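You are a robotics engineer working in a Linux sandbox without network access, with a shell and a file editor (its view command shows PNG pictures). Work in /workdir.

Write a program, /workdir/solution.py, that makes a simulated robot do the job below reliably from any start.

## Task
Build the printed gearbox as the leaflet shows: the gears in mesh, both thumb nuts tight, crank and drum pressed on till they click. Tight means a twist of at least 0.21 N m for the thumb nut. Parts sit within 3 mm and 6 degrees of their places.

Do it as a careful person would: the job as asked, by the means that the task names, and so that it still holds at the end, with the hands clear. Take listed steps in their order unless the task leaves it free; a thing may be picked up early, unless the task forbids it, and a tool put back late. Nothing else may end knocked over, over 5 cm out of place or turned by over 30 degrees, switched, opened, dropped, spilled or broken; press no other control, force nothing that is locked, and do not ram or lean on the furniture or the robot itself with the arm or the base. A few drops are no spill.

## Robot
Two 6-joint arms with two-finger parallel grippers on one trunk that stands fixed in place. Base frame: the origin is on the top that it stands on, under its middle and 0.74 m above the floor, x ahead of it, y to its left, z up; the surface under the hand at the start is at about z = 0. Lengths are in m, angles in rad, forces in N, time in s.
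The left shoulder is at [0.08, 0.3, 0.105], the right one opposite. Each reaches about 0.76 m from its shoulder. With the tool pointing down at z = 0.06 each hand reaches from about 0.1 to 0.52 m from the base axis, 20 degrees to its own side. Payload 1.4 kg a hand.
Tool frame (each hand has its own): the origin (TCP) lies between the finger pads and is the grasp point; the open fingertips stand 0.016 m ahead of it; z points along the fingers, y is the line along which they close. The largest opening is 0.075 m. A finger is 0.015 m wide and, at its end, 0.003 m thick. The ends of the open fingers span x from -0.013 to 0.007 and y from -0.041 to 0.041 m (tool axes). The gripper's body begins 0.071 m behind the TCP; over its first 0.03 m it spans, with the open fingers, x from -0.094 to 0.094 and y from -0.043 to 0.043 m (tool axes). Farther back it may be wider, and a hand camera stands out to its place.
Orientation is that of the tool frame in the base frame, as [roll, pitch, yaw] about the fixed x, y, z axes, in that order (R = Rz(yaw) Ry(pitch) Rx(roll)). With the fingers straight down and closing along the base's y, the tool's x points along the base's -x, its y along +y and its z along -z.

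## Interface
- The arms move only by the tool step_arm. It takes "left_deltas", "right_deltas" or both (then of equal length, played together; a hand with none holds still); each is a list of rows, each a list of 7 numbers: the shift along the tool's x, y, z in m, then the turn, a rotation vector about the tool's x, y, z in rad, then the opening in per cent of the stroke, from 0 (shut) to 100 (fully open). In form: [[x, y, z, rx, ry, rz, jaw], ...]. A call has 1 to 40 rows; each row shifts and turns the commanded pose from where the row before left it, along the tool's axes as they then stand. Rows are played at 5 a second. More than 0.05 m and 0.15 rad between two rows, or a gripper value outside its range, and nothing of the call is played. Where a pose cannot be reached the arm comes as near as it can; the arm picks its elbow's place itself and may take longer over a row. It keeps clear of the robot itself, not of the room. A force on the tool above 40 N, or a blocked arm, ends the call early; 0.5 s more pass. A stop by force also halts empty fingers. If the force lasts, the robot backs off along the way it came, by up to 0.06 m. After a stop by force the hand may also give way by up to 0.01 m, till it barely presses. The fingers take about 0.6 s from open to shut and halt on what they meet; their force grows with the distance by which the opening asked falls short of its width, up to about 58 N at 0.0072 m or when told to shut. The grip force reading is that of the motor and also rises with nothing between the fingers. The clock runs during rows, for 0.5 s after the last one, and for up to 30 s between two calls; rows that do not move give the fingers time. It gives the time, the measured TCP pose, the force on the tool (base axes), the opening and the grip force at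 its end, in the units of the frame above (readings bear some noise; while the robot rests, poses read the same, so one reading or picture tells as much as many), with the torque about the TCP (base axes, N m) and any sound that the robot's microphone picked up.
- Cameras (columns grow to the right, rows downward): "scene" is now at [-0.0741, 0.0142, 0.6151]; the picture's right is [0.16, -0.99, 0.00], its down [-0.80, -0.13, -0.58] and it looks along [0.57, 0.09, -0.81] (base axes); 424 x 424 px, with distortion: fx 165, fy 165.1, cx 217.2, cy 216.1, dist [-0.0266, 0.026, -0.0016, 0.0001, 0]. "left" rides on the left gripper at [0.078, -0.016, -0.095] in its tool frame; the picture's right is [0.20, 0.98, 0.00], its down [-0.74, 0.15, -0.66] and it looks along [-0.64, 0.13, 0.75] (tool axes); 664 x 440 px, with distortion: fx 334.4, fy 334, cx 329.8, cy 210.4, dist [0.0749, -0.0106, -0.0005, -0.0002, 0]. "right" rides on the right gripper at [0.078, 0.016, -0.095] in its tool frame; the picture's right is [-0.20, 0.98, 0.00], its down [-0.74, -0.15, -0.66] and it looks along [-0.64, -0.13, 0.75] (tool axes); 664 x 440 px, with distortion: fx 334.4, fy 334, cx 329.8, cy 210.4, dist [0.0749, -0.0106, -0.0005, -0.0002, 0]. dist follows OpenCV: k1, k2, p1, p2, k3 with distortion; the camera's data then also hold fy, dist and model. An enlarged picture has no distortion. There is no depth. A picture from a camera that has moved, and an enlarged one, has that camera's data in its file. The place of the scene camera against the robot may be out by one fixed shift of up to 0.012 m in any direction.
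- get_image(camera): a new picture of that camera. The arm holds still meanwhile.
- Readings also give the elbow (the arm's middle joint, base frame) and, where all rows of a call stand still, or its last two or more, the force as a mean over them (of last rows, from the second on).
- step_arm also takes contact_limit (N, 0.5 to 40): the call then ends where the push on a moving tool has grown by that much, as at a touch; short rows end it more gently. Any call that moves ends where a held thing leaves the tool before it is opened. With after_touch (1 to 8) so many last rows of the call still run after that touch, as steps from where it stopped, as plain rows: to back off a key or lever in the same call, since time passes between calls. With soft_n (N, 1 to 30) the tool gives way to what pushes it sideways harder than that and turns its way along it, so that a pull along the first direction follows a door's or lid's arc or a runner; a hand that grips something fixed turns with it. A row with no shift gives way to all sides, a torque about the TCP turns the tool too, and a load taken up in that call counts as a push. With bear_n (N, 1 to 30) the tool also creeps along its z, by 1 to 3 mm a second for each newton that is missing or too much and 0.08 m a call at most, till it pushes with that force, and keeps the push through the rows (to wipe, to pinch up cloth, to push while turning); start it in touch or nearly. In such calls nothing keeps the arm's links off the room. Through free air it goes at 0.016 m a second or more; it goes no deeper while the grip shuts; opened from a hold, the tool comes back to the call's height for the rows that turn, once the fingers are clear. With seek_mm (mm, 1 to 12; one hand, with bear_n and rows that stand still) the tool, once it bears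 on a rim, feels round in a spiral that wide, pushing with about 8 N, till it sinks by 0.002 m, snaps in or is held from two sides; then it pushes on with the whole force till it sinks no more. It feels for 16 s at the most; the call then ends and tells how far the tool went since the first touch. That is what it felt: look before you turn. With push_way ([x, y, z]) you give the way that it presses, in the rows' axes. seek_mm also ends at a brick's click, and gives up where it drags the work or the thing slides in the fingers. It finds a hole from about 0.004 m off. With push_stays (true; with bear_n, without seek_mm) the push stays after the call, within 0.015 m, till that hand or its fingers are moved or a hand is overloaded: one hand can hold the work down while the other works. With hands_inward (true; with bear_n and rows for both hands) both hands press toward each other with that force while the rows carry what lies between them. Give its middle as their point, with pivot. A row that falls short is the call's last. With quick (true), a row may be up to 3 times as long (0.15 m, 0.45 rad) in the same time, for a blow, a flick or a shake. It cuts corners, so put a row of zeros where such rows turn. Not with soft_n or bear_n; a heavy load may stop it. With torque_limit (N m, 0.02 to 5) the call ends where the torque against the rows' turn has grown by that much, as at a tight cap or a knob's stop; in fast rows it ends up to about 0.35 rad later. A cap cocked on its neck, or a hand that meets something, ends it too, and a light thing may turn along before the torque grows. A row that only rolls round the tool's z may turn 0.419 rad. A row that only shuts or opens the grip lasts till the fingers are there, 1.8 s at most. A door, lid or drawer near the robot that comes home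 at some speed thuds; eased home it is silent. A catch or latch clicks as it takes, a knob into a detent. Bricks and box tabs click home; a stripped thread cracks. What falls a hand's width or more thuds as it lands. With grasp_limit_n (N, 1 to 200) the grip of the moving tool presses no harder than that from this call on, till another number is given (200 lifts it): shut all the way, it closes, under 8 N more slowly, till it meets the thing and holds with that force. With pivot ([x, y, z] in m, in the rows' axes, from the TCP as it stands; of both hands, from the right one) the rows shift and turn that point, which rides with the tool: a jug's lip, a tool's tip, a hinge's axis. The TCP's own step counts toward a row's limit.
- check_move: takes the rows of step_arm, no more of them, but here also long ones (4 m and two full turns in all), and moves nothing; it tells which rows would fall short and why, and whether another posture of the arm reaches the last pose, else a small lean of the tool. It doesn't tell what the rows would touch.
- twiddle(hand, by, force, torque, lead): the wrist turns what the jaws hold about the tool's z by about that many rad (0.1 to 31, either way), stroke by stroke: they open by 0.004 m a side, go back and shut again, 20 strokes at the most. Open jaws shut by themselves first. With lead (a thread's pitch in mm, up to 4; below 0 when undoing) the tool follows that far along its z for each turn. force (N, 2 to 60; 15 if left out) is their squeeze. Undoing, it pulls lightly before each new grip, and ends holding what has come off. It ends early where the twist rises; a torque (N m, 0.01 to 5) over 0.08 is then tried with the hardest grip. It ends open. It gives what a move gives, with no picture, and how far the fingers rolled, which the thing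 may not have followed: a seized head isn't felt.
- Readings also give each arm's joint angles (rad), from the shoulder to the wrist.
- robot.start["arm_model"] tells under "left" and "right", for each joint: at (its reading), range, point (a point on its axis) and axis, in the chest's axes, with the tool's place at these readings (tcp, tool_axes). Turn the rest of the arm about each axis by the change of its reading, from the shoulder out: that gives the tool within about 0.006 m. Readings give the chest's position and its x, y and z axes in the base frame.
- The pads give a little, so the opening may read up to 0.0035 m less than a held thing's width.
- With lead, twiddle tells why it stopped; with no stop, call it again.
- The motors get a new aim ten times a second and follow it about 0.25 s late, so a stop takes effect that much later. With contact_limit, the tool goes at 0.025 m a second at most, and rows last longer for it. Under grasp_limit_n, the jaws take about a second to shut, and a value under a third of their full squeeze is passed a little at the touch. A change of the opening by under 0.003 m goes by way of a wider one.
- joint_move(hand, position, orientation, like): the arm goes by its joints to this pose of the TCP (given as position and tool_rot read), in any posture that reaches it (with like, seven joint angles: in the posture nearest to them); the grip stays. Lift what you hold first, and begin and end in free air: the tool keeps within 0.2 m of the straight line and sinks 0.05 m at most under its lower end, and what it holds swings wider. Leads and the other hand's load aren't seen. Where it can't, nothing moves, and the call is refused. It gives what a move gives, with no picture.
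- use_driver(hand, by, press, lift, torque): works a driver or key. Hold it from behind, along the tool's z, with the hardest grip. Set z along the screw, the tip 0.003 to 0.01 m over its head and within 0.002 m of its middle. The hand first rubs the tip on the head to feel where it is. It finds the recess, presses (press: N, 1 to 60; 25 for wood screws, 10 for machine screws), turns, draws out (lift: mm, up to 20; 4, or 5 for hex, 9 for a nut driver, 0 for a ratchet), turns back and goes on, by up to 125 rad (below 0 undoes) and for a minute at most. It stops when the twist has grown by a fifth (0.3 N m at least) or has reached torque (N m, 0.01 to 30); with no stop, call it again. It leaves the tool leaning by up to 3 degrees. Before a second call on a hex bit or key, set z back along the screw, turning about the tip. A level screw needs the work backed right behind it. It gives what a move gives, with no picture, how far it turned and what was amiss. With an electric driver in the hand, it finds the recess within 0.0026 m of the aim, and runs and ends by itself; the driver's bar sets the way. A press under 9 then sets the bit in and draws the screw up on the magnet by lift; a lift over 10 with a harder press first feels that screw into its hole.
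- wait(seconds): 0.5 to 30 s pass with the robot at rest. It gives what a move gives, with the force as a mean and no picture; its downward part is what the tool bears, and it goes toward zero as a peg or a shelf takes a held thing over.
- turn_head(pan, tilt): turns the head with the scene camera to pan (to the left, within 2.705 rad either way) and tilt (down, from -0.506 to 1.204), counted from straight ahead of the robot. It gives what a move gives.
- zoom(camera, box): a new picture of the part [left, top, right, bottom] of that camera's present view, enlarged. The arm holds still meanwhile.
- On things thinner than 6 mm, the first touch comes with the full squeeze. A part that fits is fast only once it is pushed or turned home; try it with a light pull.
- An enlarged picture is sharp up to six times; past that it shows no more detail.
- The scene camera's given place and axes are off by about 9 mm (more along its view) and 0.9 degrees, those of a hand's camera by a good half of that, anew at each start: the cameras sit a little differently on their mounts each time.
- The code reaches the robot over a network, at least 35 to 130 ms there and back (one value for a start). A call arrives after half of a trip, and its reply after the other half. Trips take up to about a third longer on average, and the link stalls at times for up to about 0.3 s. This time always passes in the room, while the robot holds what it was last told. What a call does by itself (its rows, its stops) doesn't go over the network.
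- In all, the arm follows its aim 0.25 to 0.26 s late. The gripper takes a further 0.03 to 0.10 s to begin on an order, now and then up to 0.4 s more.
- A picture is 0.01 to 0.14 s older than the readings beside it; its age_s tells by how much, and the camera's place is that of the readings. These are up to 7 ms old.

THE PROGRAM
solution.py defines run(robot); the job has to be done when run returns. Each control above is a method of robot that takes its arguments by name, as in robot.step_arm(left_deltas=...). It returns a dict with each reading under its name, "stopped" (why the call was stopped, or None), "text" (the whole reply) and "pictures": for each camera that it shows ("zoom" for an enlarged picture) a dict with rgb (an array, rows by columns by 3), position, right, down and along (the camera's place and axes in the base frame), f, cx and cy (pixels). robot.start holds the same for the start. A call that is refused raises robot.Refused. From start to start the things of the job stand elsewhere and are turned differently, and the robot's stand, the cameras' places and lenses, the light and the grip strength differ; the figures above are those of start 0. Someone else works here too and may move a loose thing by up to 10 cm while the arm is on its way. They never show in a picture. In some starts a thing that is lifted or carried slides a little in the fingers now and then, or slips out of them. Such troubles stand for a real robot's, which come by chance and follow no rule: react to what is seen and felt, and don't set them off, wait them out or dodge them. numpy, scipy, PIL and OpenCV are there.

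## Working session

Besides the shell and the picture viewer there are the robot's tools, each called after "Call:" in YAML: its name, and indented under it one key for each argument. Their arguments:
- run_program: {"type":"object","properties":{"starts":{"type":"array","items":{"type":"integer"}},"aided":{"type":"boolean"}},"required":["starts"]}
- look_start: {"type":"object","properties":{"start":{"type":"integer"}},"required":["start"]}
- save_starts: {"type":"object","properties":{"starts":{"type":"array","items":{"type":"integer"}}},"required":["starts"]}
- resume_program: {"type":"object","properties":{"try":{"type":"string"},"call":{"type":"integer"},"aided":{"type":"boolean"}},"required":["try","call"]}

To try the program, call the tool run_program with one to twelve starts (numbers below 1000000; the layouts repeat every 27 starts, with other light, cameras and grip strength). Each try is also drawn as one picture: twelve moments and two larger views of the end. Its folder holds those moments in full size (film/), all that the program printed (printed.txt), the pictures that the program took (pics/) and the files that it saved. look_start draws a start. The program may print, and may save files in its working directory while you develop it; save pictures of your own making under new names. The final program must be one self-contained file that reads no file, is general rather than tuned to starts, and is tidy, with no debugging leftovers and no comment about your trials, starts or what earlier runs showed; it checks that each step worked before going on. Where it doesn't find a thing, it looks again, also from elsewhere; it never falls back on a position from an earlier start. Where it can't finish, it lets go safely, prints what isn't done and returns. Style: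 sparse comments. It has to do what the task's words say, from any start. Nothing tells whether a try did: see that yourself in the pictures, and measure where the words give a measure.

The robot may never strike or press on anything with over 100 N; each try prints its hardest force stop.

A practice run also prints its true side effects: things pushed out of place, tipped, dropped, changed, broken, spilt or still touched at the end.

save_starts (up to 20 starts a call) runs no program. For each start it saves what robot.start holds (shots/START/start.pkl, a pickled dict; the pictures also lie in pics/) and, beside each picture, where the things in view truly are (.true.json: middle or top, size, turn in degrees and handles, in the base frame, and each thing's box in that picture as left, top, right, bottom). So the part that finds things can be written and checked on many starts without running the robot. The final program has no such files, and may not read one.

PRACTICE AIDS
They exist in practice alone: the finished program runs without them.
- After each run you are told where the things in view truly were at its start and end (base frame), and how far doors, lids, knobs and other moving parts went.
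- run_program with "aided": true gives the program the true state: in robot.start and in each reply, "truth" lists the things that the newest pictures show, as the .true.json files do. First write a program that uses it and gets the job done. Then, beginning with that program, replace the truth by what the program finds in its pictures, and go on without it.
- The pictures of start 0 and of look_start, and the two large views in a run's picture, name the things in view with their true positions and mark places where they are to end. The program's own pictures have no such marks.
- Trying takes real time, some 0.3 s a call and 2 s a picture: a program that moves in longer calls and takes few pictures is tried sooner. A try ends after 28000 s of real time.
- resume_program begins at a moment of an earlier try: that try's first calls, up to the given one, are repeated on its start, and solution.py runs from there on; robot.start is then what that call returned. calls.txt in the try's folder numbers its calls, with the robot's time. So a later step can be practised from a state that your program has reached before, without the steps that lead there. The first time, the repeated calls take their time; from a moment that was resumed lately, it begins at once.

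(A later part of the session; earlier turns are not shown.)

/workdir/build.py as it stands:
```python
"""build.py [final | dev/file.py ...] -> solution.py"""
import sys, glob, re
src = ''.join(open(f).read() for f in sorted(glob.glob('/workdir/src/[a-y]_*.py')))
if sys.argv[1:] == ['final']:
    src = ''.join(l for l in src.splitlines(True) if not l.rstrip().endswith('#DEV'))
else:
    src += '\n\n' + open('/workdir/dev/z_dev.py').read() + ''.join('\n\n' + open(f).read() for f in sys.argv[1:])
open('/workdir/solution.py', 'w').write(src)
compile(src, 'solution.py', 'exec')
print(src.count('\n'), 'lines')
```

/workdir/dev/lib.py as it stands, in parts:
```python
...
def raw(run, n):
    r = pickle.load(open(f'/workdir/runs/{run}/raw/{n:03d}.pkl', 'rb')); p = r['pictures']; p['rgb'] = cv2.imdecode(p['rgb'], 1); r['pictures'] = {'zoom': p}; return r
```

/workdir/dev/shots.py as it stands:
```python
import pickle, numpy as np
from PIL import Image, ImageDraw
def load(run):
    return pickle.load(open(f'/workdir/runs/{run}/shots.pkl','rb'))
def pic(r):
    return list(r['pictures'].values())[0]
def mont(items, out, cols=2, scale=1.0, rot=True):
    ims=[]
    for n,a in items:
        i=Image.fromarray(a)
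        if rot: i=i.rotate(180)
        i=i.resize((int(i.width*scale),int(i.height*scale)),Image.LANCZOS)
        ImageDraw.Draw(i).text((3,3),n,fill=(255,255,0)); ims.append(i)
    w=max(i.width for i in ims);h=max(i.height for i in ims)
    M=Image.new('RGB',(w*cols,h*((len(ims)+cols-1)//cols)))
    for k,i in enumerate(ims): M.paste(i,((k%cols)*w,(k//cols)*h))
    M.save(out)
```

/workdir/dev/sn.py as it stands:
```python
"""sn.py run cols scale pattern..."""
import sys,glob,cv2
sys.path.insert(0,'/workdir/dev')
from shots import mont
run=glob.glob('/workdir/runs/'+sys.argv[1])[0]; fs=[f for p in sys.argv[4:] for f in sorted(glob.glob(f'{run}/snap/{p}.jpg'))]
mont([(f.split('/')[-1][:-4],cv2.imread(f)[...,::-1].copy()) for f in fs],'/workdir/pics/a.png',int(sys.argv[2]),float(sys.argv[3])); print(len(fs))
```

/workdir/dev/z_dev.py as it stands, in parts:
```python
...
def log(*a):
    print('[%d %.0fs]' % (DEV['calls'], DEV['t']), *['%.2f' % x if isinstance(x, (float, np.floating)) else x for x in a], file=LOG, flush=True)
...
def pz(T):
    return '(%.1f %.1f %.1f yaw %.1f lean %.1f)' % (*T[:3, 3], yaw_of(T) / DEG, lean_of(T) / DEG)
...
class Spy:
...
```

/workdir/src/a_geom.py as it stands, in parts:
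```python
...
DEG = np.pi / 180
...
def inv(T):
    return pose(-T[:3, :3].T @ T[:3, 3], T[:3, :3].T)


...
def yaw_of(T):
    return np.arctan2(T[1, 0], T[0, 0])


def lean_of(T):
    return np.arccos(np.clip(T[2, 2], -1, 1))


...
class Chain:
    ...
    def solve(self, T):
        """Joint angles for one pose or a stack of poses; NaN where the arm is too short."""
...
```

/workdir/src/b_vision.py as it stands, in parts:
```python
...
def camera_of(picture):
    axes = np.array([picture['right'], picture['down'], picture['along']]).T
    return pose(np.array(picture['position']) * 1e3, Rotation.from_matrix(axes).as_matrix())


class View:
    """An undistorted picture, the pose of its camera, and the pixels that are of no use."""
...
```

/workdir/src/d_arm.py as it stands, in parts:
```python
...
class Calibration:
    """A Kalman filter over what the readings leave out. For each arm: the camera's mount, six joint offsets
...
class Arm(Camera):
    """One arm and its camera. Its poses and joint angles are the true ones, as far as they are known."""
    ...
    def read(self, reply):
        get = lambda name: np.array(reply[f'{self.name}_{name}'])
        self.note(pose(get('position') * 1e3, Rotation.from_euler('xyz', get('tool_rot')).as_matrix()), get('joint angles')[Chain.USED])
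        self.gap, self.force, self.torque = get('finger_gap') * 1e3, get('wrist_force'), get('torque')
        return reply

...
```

```bash
cd /workdir; tail -12 runs/021_start4/log.txt | cut -c1-200; echo; grep -e STEP -e TROUBLE -e 'SET DOWN' -e seated -e '   <' -e Error -e real runs/021_start7/log.txt | cut -c1-200; echo;  grep -e STEP -e TROUBLE -e 'SET DOWN' -e seated -e '   <' -e Error -e real runs/021_start0/log.txt | cut -c1-200
```

```text
    ~~~~~~~~~^^
  File "solution.py", line 1182, in begin
    self.calibrate(arm)
    ~~~~~~~~~~~~~~^^^^^
  File "solution.py", line 1258, in calibrate
    self.sight_base(arm, view)
    ~~~~~~~~~~~~~~~^^^^^^^^^^^
  File "solution.py", line 1279, in sight_base
    raise Trouble('the base is not where it was')
<run_path>.Trouble: the base is not where it was

[29 37s] real 35.90

[32 39s] STEP long spacer D right cost 1.61 tilt 8.00 (451.5 -97.3 0.0 yaw -0.3 lean 0.0)
[63 106s]   seated long spacer share 0.85 off [ 0.1  0.3  1.5  0.5 -0.  -0.7] truth [336.   1.  23.] err [7.2 5.4 1. ] yaw -164.0 tilt 0
[63 106s] STEP short spacer C right cost 5.17 tilt 0.00 (456.1 -234.5 0.0 yaw -0.2 lean 0.0)
[88 139s]   seated short spacer share 0.83 off [ 0.2 -0.1  2.1  0.5 -0.  -0.1] truth [334.  39.  18.] err [8.4 4.1 0.5] yaw -175.0 tilt 0
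[88 139s] STEP input pinion A left cost 1.22 tilt 0.00 (206.7 52.4 0.0 yaw 12.2 lean 0.0)
[113 175s]   seated input pinion share 0.77 off [ 0.2  0.4 36.3 -0.4 -0.1 -0.2] truth [332. 115.  40.] err [3.7 5.2 0.4] yaw 104.0 tilt 0
[113 175s] STEP double gear B left cost 1.03 tilt 0.00 (220.4 127.7 0.0 yaw 19.0 lean 0.0)
[134 200s]   seated double gear share 0.76 off [-0.1 -0.2 -0.3  0.  -0.3 -0.9] truth [333.  77.  23.] err [3.6 6.7 0.8] yaw -94.0 tilt 0
[134 200s] STEP double gear C left cost 1.05 tilt 0.00 (284.9 262.4 0.0 yaw 13.4 lean 0.0)
[155 230s]   seated double gear share 0.79 off [ 0.2 -0.1 -1.2  0.4 -0.5 -1.3] truth [334.  39.  34.] err [4.6 5.5 0.8] yaw 94.0 tilt 0
[155 230s] STEP short spacer B right cost 5.48 tilt 16.00 (514.7 -142.8 0.0 yaw 0.3 lean 0.0)
[182 265s]   seated short spacer share 0.85 off [ 0.1  0.   1.1  0.2 -0.5  0. ] truth [333.  77.  40.] err [3.5 7.  0.7] yaw 5.0 tilt 0
[182 265s] STEP output gear D left cost 1.37 tilt 8.00 (431.5 258.4 0.0 yaw 17.5 lean 0.0)
[206 296s]   seated output gear share 0.97 off [ 0.1  0.  18.4  0.6 -0.4 -0.4] truth [336.   1.  51.] err [5.1 5.5 0.5] yaw -107.0 tilt 0
[206 296s] STEP pillar threaded 1 left cost 1.38 tilt 8.00 (171.0 -24.5 0.0 yaw -0.0 lean 0.0)
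[233 331s]   seated pillar share 0.15 off [-0.  -0.2  0.6 -0.3 -0.2  0.1] truth [313. 162.  29.] err [ 0.9  6.4 -0. ] yaw 112.0 tilt 0
[233 331s] STEP pillar plain 1 left cost 1.47 tilt 8.00 (198.8 -128.7 0.0 yaw -0.0 lean 0.0)
[257 361s]   seated pillar share 0.26 off [-0.1 -0.4 -0.  -0.1  0.4  1.9] truth [347. 163.  29.] err [-2.9  9.6 -1.1] yaw 107.0 tilt 0
[257 361s] STEP pillar plain 2 right cost 1.89 tilt 8.00 (432.5 -281.4 0.0 yaw -1.6 lean 0.0)
[280 391s]   seated pillar share 0.33 off [ 0.1 -0.   0.4 -0.2 -0.2 -0.6] truth [320. -48.  29.] err [6.1 8.3 0.3] yaw -125.0 tilt 0
[280 391s] STEP pillar threaded 2 right cost 1.84 tilt 8.00 (397.4 -301.1 0.0 yaw -1.2 lean 0.0)
[311 427s] TROUBLE Trouble('the pillar does not go on')
[324 444s]   seated pillar share 0.38 off [ 0.1 -0.3  1.3 -0.3 -0.3  1.1] truth [355. -47.  29.] err [ 6.9 10.3 -0.2] yaw -50.0 tilt 0
[324 444s] STEP cover None left cost 1.12 tilt 8.00 (461.8 68.9 0.0 yaw 87.0 lean 0.0)
[330 453s] TROUBLE Trouble('the cover is not where it was')
[344 461s] STEP cover None left cost 1.03 tilt 0.00 (473.0 148.7 0.0 yaw 90.0 lean 0.0)
[352 484s] TROUBLE Trouble('the cover is not where it was')
[366 491s] STEP cover None left cost 1.04 tilt 0.00 (473.7 148.2 0.0 yaw 90.0 lean 0.0)
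[372 512s] TROUBLE Trouble('the cover is not where it was')
[386 520s] STEP cover None left cost 1.04 tilt 0.00 (474.0 148.1 0.0 yaw 90.0 lean 0.0)
[394 542s] TROUBLE Trouble('the cover is not where it was')
[408 549s] STEP cover None left cost 1.04 tilt 0.00 (474.1 147.7 0.0 yaw 89.9 lean 0.0)
[415 570s] TROUBLE Trouble('the cover has been moved')
[415 570s] STEP cover None left cost 1.12 tilt 0.00 (472.4 103.2 -2.5 yaw 90.0 lean 0.0)
[420 574s] TROUBLE Trouble('the cover is not where it was')
[434 581s] STEP cover None left cost 1.05 tilt 0.00 (474.5 147.5 0.0 yaw 89.8 lean 0.0)
[442 603s] TROUBLE Trouble('the cover is not where it was')
[456 610s] STEP cover None left cost 1.05 tilt 0.00 (474.7 147.5 0.0 yaw 89.8 lean 0.0)
[463 633s] TROUBLE Trouble('the cover has been moved')
[463 633s] STEP cover None left cost 1.16 tilt 8.00 (472.4 94.0 -1.8 yaw 90.0 lean 0.0)
[467 636s] TROUBLE Trouble('the cover is not where it was')
[481 642s] STEP cover None left cost 1.05 tilt 0.00 (474.8 147.1 0.0 yaw 89.9 lean 0.0)
[486 661s] TROUBLE Trouble('the cover has been moved')
[486 661s] STEP cover None left cost 1.16 tilt 0.00 (473.4 100.7 -1.7 yaw 90.0 lean 0.0)
[490 664s] TROUBLE Trouble('the cover is not where it was')
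[504 671s] STEP cover None left cost 1.05 tilt 0.00 (474.9 147.0 0.0 yaw 89.8 lean 0.0)
[509 693s] TROUBLE Trouble('the cover has been moved')
[509 693s] real 939.10

[32 42s] STEP long spacer D right cost 1.43 tilt 8.00 (389.2 -149.6 0.0 yaw 0.6 lean 0.0)
[55 101s]   seated long spacer share 0.80 off [ 0.1 -0.1 -2.4  0.7 -0.  -1.1] truth [313.  10.  23.] err [3.2 0.7 0.7] yaw 121.0 tilt 0
[55 101s] STEP short spacer C right cost 5.11 tilt 0.00 (209.2 -255.6 0.0 yaw -2.2 lean 0.0)
[79 140s]   seated short spacer share 0.84 off [-0.1  0.  -0.5  0.2 -0.3 -1.1] truth [310.  48.  18.] err [3.4 1.5 1. ] yaw -126.0 tilt 0
[79 140s] STEP input pinion A left cost 3.38 tilt -20.00 (150.5 333.4 0.0 yaw 18.4 lean 0.0)
[87 148s] TROUBLE Trouble('there is no free way')
[87 148s] STEP input pinion A left cost 3.56 tilt -20.00 (150.5 333.4 0.0 yaw 18.4 lean 0.0)
[93 148s] TROUBLE Trouble('there is no free way')
[93 148s] STEP input pinion A left cost 4.01 tilt -20.00 (150.5 333.4 0.0 yaw 18.4 lean 0.0)
[99 148s] TROUBLE Trouble('there is no free way')
[99 148s] STEP input pinion A left cost 6.40 tilt -20.00 (150.5 333.4 0.0 yaw 18.4 lean 0.0)
[102 148s] TROUBLE Trouble('there is no free way')
[102 148s] STEP input pinion A left cost 7.38 tilt -20.00 (150.5 333.4 0.0 yaw 18.4 lean 0.0)
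[108 148s] TROUBLE Trouble('there is no free way')
[108 148s] STEP input pinion A left cost 7.96 tilt -20.00 (150.5 333.4 0.0 yaw 18.4 lean 0.0)
[114 148s] TROUBLE Trouble('there is no free way')
[114 148s] STEP input pinion A left cost 8.56 tilt -30.00 (150.5 333.4 0.0 yaw 18.4 lean 0.0)
[120 148s] TROUBLE Trouble('there is no free way')
[120 148s] STEP input pinion A left cost 10.63 tilt -20.00 (150.5 333.4 0.0 yaw 18.4 lean 0.0)
[123 148s] TROUBLE Trouble('there is no free way')
[123 148s] STEP input pinion A left cost 10.78 tilt -20.00 (150.5 333.4 0.0 yaw 18.4 lean 0.0)
[129 148s] TROUBLE Trouble('there is no free way')
[129 148s] STEP input pinion A left cost 12.18 tilt -20.00 (150.5 333.4 0.0 yaw 18.4 lean 0.0)
[135 148s] TROUBLE Trouble('there is no free way')
[135 148s] STEP input pinion A left cost 12.84 tilt -38.00 (150.5 333.4 0.0 yaw 18.4 lean 0.0)
[144 181s] SET DOWN input pinion (360.0 340.0 0.0 yaw -24.0 lean 0.0) cost 2.69
[151 192s] STEP input pinion A left cost 1.21 tilt 0.00 (360.0 340.0 0.0 yaw -24.0 lean 0.0)
[185 236s] TROUBLE Trouble('the input pinion does not go on')
[185 236s] real 265.37
```

```bash
cd /workdir; grep -e ' base ' runs/021_start4/log.txt | cut -c1-220; echo; awk -F'[][ ]' '$2>=151' runs/021_start0/log.txt | grep -v -e check -e File -e '^ ' | cut -c1-230 | head -40; echo; awk -F'[][ ]' '$2>=285 && $2<=324' runs/021_start7/log.txt | grep -v -e check -e File -e '^ ' | cut -c1-230
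```

```text
[12 7s] base from afar (333.8 37.6 0.0 yaw -84.3 lean 0.0) truth [328.  40.  33.] yaw -84.0 tilt 0
[15 15s]   base right sigma [ 5.5  5.7  5.8 40.7 39.2 36.1] share 0.84 support 0.47 n 194 miss [ 1.5  0.6  0.9 -8.4 -2.   6.5]
[18 18s]   base right sigma [1.  1.  0.7 3.4 4.  5.5] share 0.80 support 0.59 n 267 miss [ 0.   0.2 -0.  -1.2 -0.7  0.3]
[21 24s]   base right sigma [1.  1.2 0.6 3.5 3.9 2.7] share 0.85 support 0.31 n 193 miss [-0.2 -0.   0.3 -0.6  0.6  0.5]
[26 33s]   base left sigma [ 5.3  6.   5.8 38.1 36.6 33.3] share 0.72 support 0.23 n 125 miss [ -0.8   0.5  -0.1 -15.8   4.3 -11.8]
[29 37s]   base left sigma [1.2 1.1 0.8 3.5 3.7 3.6] share 0.60 support 0.12 n 184 miss [ 0.5  0.  -0.1 -0.2 -2.1  4.6]
[29 37s]   base left sigma [ 1.2  1.1  4.8 16.2 16.2  3.6] share 0.67 support 0.18 n 209 miss [ 0.3  0.6  0.1 -1.1 -3.   6.6]
    raise Trouble('the base is not where it was')
<run_path>.Trouble: the base is not where it was

[151 192s] STEP input pinion A left cost 1.21 tilt 0.00 (360.0 340.0 0.0 yaw -24.0 lean 0.0)
[154 198s]   sight input pinion score 0.89 share 0.94 moved [-0.7  5.5 -1.7] (359.3 345.5 -1.7 yaw 12.6 lean 0.9) truth [358. 340.  28.] err [ 1.2  5.1 -1.7] yaw -24.0 tilt 0
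[156 199s]   sight input pinion score 0.90 share 0.95 moved [-0.3  0.6 -0.2] (357.6 345.5 -1.7 yaw 12.6 lean 0.6) truth [358. 340.  28.] err [-0.3  5.2 -1.7] yaw -24.0 tilt 0
[158 203s]   grasp miss [0.5 0.4 0.6]
[159 204s]   gap 14.90 of 16
[163 210s]   held input pinion share 0.89 n 123 support 0.49 moved [ 0.4 -0.1 36.   1.1 -1.  -0.3] sd [0.3 0.2 0.2 0.1 0.2 0.4] truth [299. 121.  82.] err [ 2.4  3.1 -0.8] yaw -25.0 tilt 1
[164 210s]   base left sigma [0.6 0.5 0.6 2.2 2.3 1.9] share 0.88 support 0.63 n 301 miss [-0.   0.2  0.2 -1.1  0.8 -0.9]
[165 213s]   first [ 2.1  0.2 35.7] [ 0.2 -0.4  0.2]
[169 218s]   over [-0.4  0.3 32.4] [ 0.   0.  -0.2]
[170 219s]   lower 23.00 [-1.6  0.8 29. ] F [ 1.4 -2.4 20.3]
[172 221s]   held input pinion share 0.94 n 128 support 0.66 moved [ 0.2  0.2  0.1 -0.2  0.2  0.2] sd [0.3 0.1 0.2 0.1 0.2 0.4] truth [304. 126.  79.] err [0.6 1.8 0.3] yaw -61.0 tilt 0
[173 221s]   base left sigma [0.5 0.5 0.5 2.  2.1 1.8] share 0.97 support 0.62 n 201 miss [-0.3  0.  -0.1 -0.  -1.4  0.2]
[174 223s]   first [ 0.9  0.3 36.7] [ 0.  -0.1  0.1]
[177 227s]   over [-0.1  0.4 32. ] [ 0.1 -0.1  0.1]
[178 228s]   lower 23.00 [-1.2  1.  28.4] F [ 1.1 -1.7 21.3]
[180 230s]   held input pinion share 0.90 n 124 support 0.65 moved [ 0.   0.2 -0.  -0.3  0.2  0.3] sd [0.3 0.1 0.2 0.1 0.2 0.4] truth [302. 124.  80.] err [0.9 2.2 0.4] yaw -61.0 tilt 0
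[181 230s]   base left sigma [0.5 0.5 0.5 1.9 1.9 1.7] share 0.98 support 0.61 n 196 miss [-0.2  0.1  0.  -0.4 -0.6  0.5]
[182 232s]   first [-0.5  0.7 35.2] [-0.1  0.1  0.4]
[183 233s]   over [-0.6 -0.3 30.8] [ 0.1 -0.1 -0.2]
[184 234s]   lower 23.00 [-0.5  0.9 28.3] F [ 1.2 -2.5 17.2]
[185 236s] TROUBLE Trouble('the input pinion does not go on')
[185 236s] Traceback (most recent call last):
<run_path>.Trouble: the input pinion does not go on
[185 236s] real 265.37

[285 397s]   sight pillar score 0.96 share 0.96 moved [-0.5 -0.6 -0.1] (399.6 -296.2 -1.5 yaw -3.0 lean 0.5) truth [ 387. -307.   17.] err [12.7 10.9 -1.5] yaw -79.0 tilt 0
[286 399s]   grasp miss [-0.7  0.4 -0.2]
[287 400s]   gap 14.40 of 16
[291 407s]   held pillar share 0.73 n 66 support 0.48 moved [-0.2  0.1  0.6  0.2 -0.1  0.2] sd [0.1 0.2 2.7 0.2 0.  0.2] truth [356. -46.  94.] err [ 6.2 10.3  0.7] yaw 30.0 tilt 0
[292 407s]   base right sigma [0.5 0.5 0.5 2.1 2.1 1.6] share 0.85 support 0.44 n 87 miss [ 0.1 -0.1  0.1 -3.7 -1.   0. ]
[293 409s]   first [-0.3 -0.3 59.3] [-0.4 -0.  -0.2]
[294 410s]   over [ 0.3 -0.2 56.1] [ 0.3 -0.1  0. ]
[295 411s]   lower 47.00 [ 0.4 -1.1 53.7] F [-0.7  0.8 15.6]
[297 413s]   held pillar share 0.78 n 68 support 0.54 moved [ 0.4 -0.1  0.4 -1.6  0.7 -0.5] sd [0.2 0.2 2.  0.2 0.  0.2] truth [354. -43.  92.] err [8.3 9.5 1.1] yaw 31.0 tilt 0
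[298 413s]   base right sigma [0.5 0.4 0.5 1.9 2.  1.5] share 0.84 support 0.44 n 90 miss [ 0.1 -0.1  0.  -2.2 -0.1 -0.2]
[299 414s]   first [-0.2 -0.2 61.6] [ 0.  -0.  -0.2]
[300 416s]   over [ 0.3  0.2 58.2] [ 0.1 -0.1 -0. ]
[301 417s]   lower 47.00 [-0.1 -0.1 54.4] F [-0.3  1.3 15.4]
[303 418s]   held pillar share 0.78 n 66 support 0.50 moved [ 0.4  0.2 -2.2 -0.3  1.  -0.8] sd [0.2 0.2 2.3 0.1 0.  0.2] truth [354. -43.  90.] err [ 8.8 10.2  1.1] yaw 30.0 tilt 0
[304 418s]   base right sigma [0.4 0.4 0.5 1.8 1.9 1.5] share 0.87 support 0.42 n 92 miss [ 0.2 -0.2  0.2 -2.1 -0.9 -0.3]
[305 420s]   first [-0.3  0.4 58.5] [-0.1  0.2  0.3]
[309 424s]   over [ 0.   0.2 56.7] [ 0.1 -0.  -0.1]
[310 426s]   lower 47.00 [-0.   0.2 53.9] F [ 0.9  1.7 13.5]
[311 427s] TROUBLE Trouble('the pillar does not go on')
[314 431s]   held pillar share 0.89 n 78 support 0.55 moved [-0.  -0.1 -1.2 -0.1 -0.5 -0.1] sd [0.1 0.2 2.3 0.1 0.  0.2] truth [355. -44.  93.] err [ 9.6 10.   1. ] yaw -51.0 tilt 0
[315 431s]   base right sigma [0.4 0.4 0.5 2.  2.  1.5] share 0.99 support 0.56 n 105 miss [-0.  -0.  -0.1  2.4 -0.  -0.1]
[316 433s]   first [-1.1  0.2 58.9] [-0.1  0.  -0.1]
[317 434s]   over [-0.4 -0.3 56.3] [-0.1  0.  -0.1]
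[318 435s]   lower 47.00 [-0.   0.1 47.5] F [2.5 1.7 0.1]
[319 437s]   lower 31.33 [-0.   0.5 32.1] F [1.  1.9 0.6]
[320 439s]   lower 15.67 [ 0.3  0.5 15.7] F [0.8 0.1 1.3]
[321 441s]   lower -1.50 [ 0.4  0.8 -0.1] F [0.8 0.5 3.5]
[324 444s]   base right sigma [0.4 0.4 0.5 1.8 1.9 1.4] share 1.00 support 0.56 n 111 miss [-0.1 -0.1 -0.   2.  -0.8 -0.4]
[324 444s]   seated pillar share 0.38 off [ 0.1 -0.3  1.3 -0.3 -0.3  1.1] truth [355. -47.  29.] err [ 6.9 10.3 -0.2] yaw -50.0 tilt 0
[324 444s] STEP cover None left cost 1.12 tilt 8.00 (461.8 68.9 0.0 yaw 87.0 lean 0.0)
```

```bash
cd /workdir; ls runs/021_start4/snap runs/021_start0/snap | tr '\n' ' '; python3 dev/sn.py 021_start4 3 .6 '*base'
```

```text
runs/021_start0/snap: 015_base.jpg 018_base.jpg 021_base.jpg 026_base.jpg 029_base.jpg 032_base.jpg 037_long_spacer.jpg 039_long_spacer.jpg 046_held.jpg 047_base.jpg 055_base.jpg 055_seated.jpg 058_short_spacer.jpg 060_short_spacer.jpg 069_held.jpg 070_base.jpg 079_base.jpg 079_seated.jpg 138_input_pinion.jpg 140_input_pinion.jpg 147_held.jpg 154_input_pinion.jpg 156_input_pinion.jpg 163_held.jpg 164_base.jpg 172_held.jpg 173_base.jpg 180_held.jpg 181_base.jpg  runs/021_start4/snap: 015_base.jpg 018_base.jpg 021_base.jpg 026_base.jpg 029_base.jpg 5
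```

```bash
cd /workdir; python3 - <<'E'
import sys,glob,cv2
sys.path.insert(0,'/workdir/dev')
from shots import mont
fs=['runs/021_start4/snap/026_base.jpg','runs/021_start4/snap/029_base.jpg','runs/021_start0/snap/172_held.jpg','runs/021_start0/snap/173_base.jpg','runs/021_start7/snap/297_held.jpg','runs/021_start7/snap/298_base.jpg']
mont([(f[5:-4],cv2.imread(f)[...,::-1].copy()) for f in fs],'/workdir/pics/a.png',2,1.)
E
```

```text
(no output)
```

View /workdir/pics/a.png

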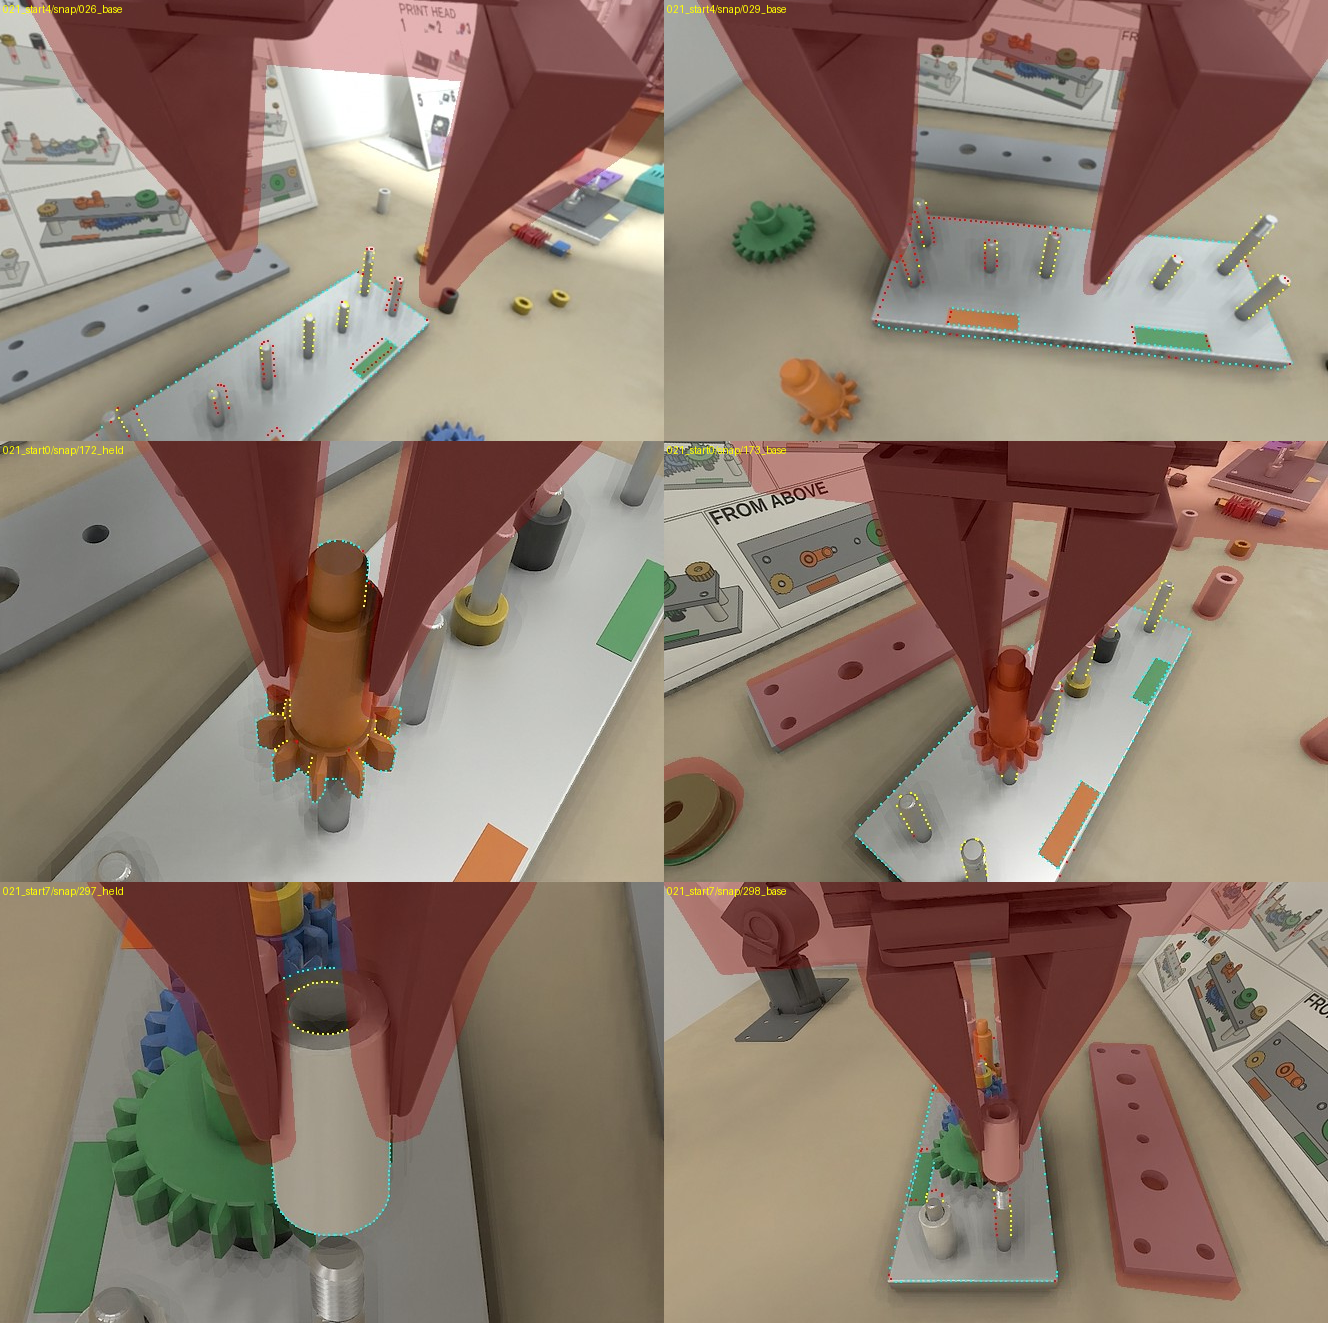

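```bash
cd /workdir; cat > dev/x10.py <<'E'
def run(robot):
    robot = Spy(robot); cal = Calibration(); a = Arm(robot, 'left', cal)
    def st(name, r):
        a.read(r); log(name, pz(a.reading), Rotation.from_matrix(a.reading[:3,:3]).as_euler('xyz')/DEG, 'F', a.force, 'gap', float(a.gap))
    st('start', robot.start)
    Z = [0,0,0,0,0,0,0]
    st('seek', robot.step_arm(left_deltas=[Z]*2, bear_n=8, seek_mm=4))
    st('still', robot.step_arm(left_deltas=[Z]*2))
    st('open', robot.step_arm(left_deltas=[Z[:6]+[40]]*2))
    st('up', robot.step_arm(left_deltas=[[0,0,-.005,0,0,0,40]]*8))
    T = a.reading
    st('jm', robot.joint_move(hand='left', position=list(T[:3,3]/1e3), orientation=list(Rotation.from_matrix(T[:3,:3]).as_euler('xyz'))))
    st('still', robot.step_arm(left_deltas=[Z[:6]+[40]]*2))
    robot.get_image(camera='left')
E
python3 build.py dev/x10.py
```

```text
1574 lines
```

Call:
resume_program:
  try: "021_start0"
  call: 169
  aided: true

```text
start 0: the program crashed; ended at 216 s after 0 calls; force stops 0; side effects: gb input is still touched; picture: runs/022_start0/film.png
truly, at the start (base frame, m): gearbox base middle [0.308, 0.067, 0.033], turned -85.0 degrees; pillar middle [0.174, -0.022, 0.017], turned 95.0 degrees; pillar middle [0.492, -0.255, 0.017], turned 125.0 degrees; pillar middle [0.276, -0.111, 0.017], turned -2.0 degrees; pillar middle [0.343, -0.207, 0.017], turned 146.0 degrees; short spacer middle [0.208, -0.254, 0.006], turned 43.0 degrees; long spacer middle [0.387, -0.148, 0.011], turned 50.0 degrees; double gear middle [0.205, 0.237, 0.011], turned -8.0 degrees; double gear middle [0.098, 0.067, 0.011], turned 64.0 degrees; output gear middle [0.227, 0.329, 0.017], turned -158.0 degrees; gearbox cover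 middle [0.43, 0.08, 0.004], turned 81.0 degrees; thumb nut middle [0.568, -0.228, 0.007], turned 61.0 degrees; thumb nut middle [0.523, -0.107, 0.007], turned -130.0 degrees; crank middle [0.281, 0.263, 0.015], turned 4.0 degrees; winding drum middle [0.414, 0.249, 0.009], turned 68.0 degrees; burnt hot end middle [0.435, -0.365, 0.007], turned -90.0 degrees
truly, at the end (base frame, m): gearbox base middle [0.308, 0.067, 0.033], turned -85.0 degrees; pillar middle [0.174, -0.022, 0.017], turned 95.0 degrees; pillar middle [0.492, -0.255, 0.017], turned 125.0 degrees; pillar middle [0.276, -0.111, 0.017], turned -2.0 degrees; pillar middle [0.343, -0.207, 0.017], turned 146.0 degrees; double gear middle [0.205, 0.237, 0.011], turned -8.0 degrees; double gear middle [0.098, 0.067, 0.011], turned 64.0 degrees; input pinion middle [0.303, 0.125, 0.072], turned -61.0 degrees; output gear middle [0.227, 0.329, 0.017], turned -158.0 degrees; gearbox cover middle [0.43, 0.08, 0.004], turned 81.0 degrees; thumb nut middle [0.568, -0.228, 0.007], turned 61.0 degrees; thumb nut middle [0.523, -0.107, 0.007], turned -130.0 degrees; crank middle [0.281, 0.263, 0.015], turned 4.0 degrees; winding drum middle [0.414, 0.249, 0.009], turned 68.0 degrees; gearbox leaflet middle [0.61, 0.191, 0.133], turned -95.0 degrees; new hot end middle [0.305, -0.33, 0.007], turned -90.0 degrees
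Traceback (most recent call last):
  File "solution.py", line 1562, in run
    robot = Spy(robot); cal = Calibration(); a = Arm(robot, 'left', cal)
                                                 ~~~^^^^^^^^^^^^^^^^^^^^
  File "solution.py", line 635, in __init__
    super().__init__(robot, hand, calibration, np.arange(15) + (0 if hand == 'left' else 15))
    ~~~~~~~~~~~~~~~~^^^^^^^^^^^^^^^^^^^^^^^^^^^^^^^^^^^^^^^^^^^^^^^^^^^^^^^^^^^^^^^^^^^^^^^^^
  File "solution.py", line 564, in __init__
    self.lens, self.table = robot.start['pictures'][name], TABLE
                            ~~~~~~~~~~~~~~~~~~~~~~~^^^^^^
KeyError: 'left'
```

```bash
cd /workdir; cat > dev/x10.py <<'E'
def run(robot):
    robot = Spy(robot); S = {}
    def st(name, r):
        S['p'], S['r'] = r['left_position'], r['left_tool_rot']
        log(name, np.array(r['left_position'])*1e3, np.array(r['left_tool_rot'])/DEG, 'F', r['left_wrist_force'], 'gap', r['left_finger_gap'])
    st('start', robot.start)
    Z = [0,0,0,0,0,0,0]
    st('seek', robot.step_arm(left_deltas=[Z]*2, bear_n=8, seek_mm=4))
    st('still', robot.step_arm(left_deltas=[Z]*2))
    st('open', robot.step_arm(left_deltas=[Z[:6]+[40]]*2))
    st('up', robot.step_arm(left_deltas=[[0,0,-.005,0,0,0,40]]*8))
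    st('jm', robot.joint_move(hand='left', position=list(S['p']), orientation=list(S['r'])))
    st('still', robot.step_arm(left_deltas=[Z[:6]+[40]]*2))
    robot.get_image(camera='left')
E
python3 build.py dev/x10.py
```

```text
1574 lines
```

Call:
resume_program:
  try: "021_start0"
  call: 169
  aided: true

```text
start 0: the program ran to its end; ended at 243 s after 7 calls; force stops 0; side effects: none; picture: runs/023_start0/film.png
truly, at the start (base frame, m): gearbox base middle [0.308, 0.067, 0.033], turned -85.0 degrees; pillar middle [0.174, -0.022, 0.017], turned 95.0 degrees; pillar middle [0.492, -0.255, 0.017], turned 125.0 degrees; pillar middle [0.276, -0.111, 0.017], turned -2.0 degrees; pillar middle [0.343, -0.207, 0.017], turned 146.0 degrees; short spacer middle [0.208, -0.254, 0.006], turned 43.0 degrees; long spacer middle [0.387, -0.148, 0.011], turned 50.0 degrees; double gear middle [0.205, 0.237, 0.011], turned -8.0 degrees; double gear middle [0.098, 0.067, 0.011], turned 64.0 degrees; output gear middle [0.227, 0.329, 0.017], turned -158.0 degrees; gearbox cover middle [0.43, 0.08, 0.004], turned 81.0 degrees; thumb nut middle [0.568, -0.228, 0.007], turned 61.0 degrees; thumb nut middle [0.523, -0.107, 0.007], turned -130.0 degrees; crank middle [0.281, 0.263, 0.015], turned 4.0 degrees; winding drum middle [0.414, 0.249, 0.009], turned 68.0 degrees; burnt hot end middle [0.435, -0.365, 0.007], turned -90.0 degrees
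truly, at the end (base frame, m): gearbox base middle [0.308, 0.067, 0.033], turned -85.0 degrees; pillar middle [0.174, -0.022, 0.017], turned 95.0 degrees; pillar middle [0.492, -0.255, 0.017], turned 125.0 degrees; pillar middle [0.276, -0.111, 0.017], turned -2.0 degrees; pillar middle [0.343, -0.207, 0.017], turned 146.0 degrees; short spacer middle [0.31, 0.048, 0.018], turned -127.0 degrees; short spacer middle [0.287, -0.231, 0.006], turned 118.0 degrees; double gear middle [0.205, 0.237, 0.011], turned -8.0 degrees; double gear middle [0.098, 0.067, 0.011], turned 64.0 degrees; input pinion middle [0.303, 0.124, 0.04], turned -62.0 degrees; output gear middle [0.227, 0.329, 0.017], turned -158.0 degrees; gearbox cover middle [0.43, 0.08, 0.004], turned 81.0 degrees; thumb nut middle [0.568, -0.228, 0.007], turned 61.0 degrees; thumb nut middle [0.523, -0.107, 0.007], turned -130.0 degrees; crank middle [0.281, 0.263, 0.015], turned 4.0 degrees; winding drum middle [0.414, 0.249, 0.009], turned 68.0 degrees
```

```bash
cd /workdir; cat runs/023*/log.txt | cut -c1-500
```

```text
[0 0s] start [301.5 123.8  89.9] [-178.4    1.5  120.3] F [-2.3, 1.6, -0.3] gap 0.01
[1 235s]    < step_arm {'bear_n': 8, 'seek_mm': 4} None the left tool went since the first touch: [0.0, 0.0002, 0.0]
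[1 235s] seek [300.3 122.6  57.6] [-178.8    2.   119.7] F [-1.0, 1.0, 6.9] gap 0.01
[2 236s] still [300.3 122.6  57.6] [-178.8    2.   119.7] F [-1.1, 0.6, 7.4] gap 0.01
[3 238s] open [301.2 123.3  58.2] [-179.     2.   119.9] F [-0.1, 0.2, 0.2] gap 0.03
[4 241s] up [300.9 124.2  92.8] [-178.6    1.7  119.9] F [-0.8, -0.8, -0.9] gap 0.03
[5 242s] jm [300.5 124.1  93.1] [-178.6    1.5  119.8] F [-1.8, 1.8, -0.2] gap 0.03
[6 243s] still [300.7 124.3  93.2] [-178.6    1.6  119.9] F [-0.4, 0.4, -1.0] gap 0.03
[7 243s]    < get_image {'camera': 'left'} None taken
```

```bash
cd /workdir
cat >> dev/lib.py <<'E'
def load_job(run, call=None):
    class R: start=pickle.load(open('/workdir/shots/0/start.pkl','rb'))
    class U(pickle.Unpickler):
        def persistent_load(s, k): return R if k == 'spy' else globals()[k]
    fs=sorted(glob.glob(f'/workdir/runs/{run}/keep/*_job.pkl')); ns=[int(f.split('/')[-1][:3]) for f in fs]
    k=max([i for i,n in enumerate(ns) if call is None or n<=call] or [0])
    return U(open(fs[k],'rb')).load()
def hand_view(job, run, n):
    r=raw(run,n); p=r['pictures']['zoom']; cam=camera_of(p)
    if cam[2,3]>550: return None,None
    best=None
    for arm in job.arms:
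        q=arm.chain.solve(cam@inv(arm.mount))
        if np.isfinite(q).all() and (arm.name in r['text']): best=arm,q
    arm,q=best; arm.angles=q; arm.slack=0*q; v=View(p,arm.table); v.camera=arm.camera
    return arm,v
def log(*a): pass
def snap(*a): pass
def truth(*a): return ''
def pz(T): return '(%.1f %.1f %.1f yaw %.1f lean %.1f)' % (*T[:3, 3], yaw_of(T) / DEG, lean_of(T) / DEG)
DEV={}
E
cat > /tmp/t7.py <<'E'
import sys; sys.path.insert(0,'/workdir/dev')
from lib import *
r=raw('021_start7',298); print(r['text'], r.keys())
E
python3 /tmp/t7.py
```

```text
1.03 times; it has an f, cx and cy of its own dict_keys(['stopped', 'text', '1.03 times; it has an f, cx and cy of its own', 'truth', 'pictures'])
```

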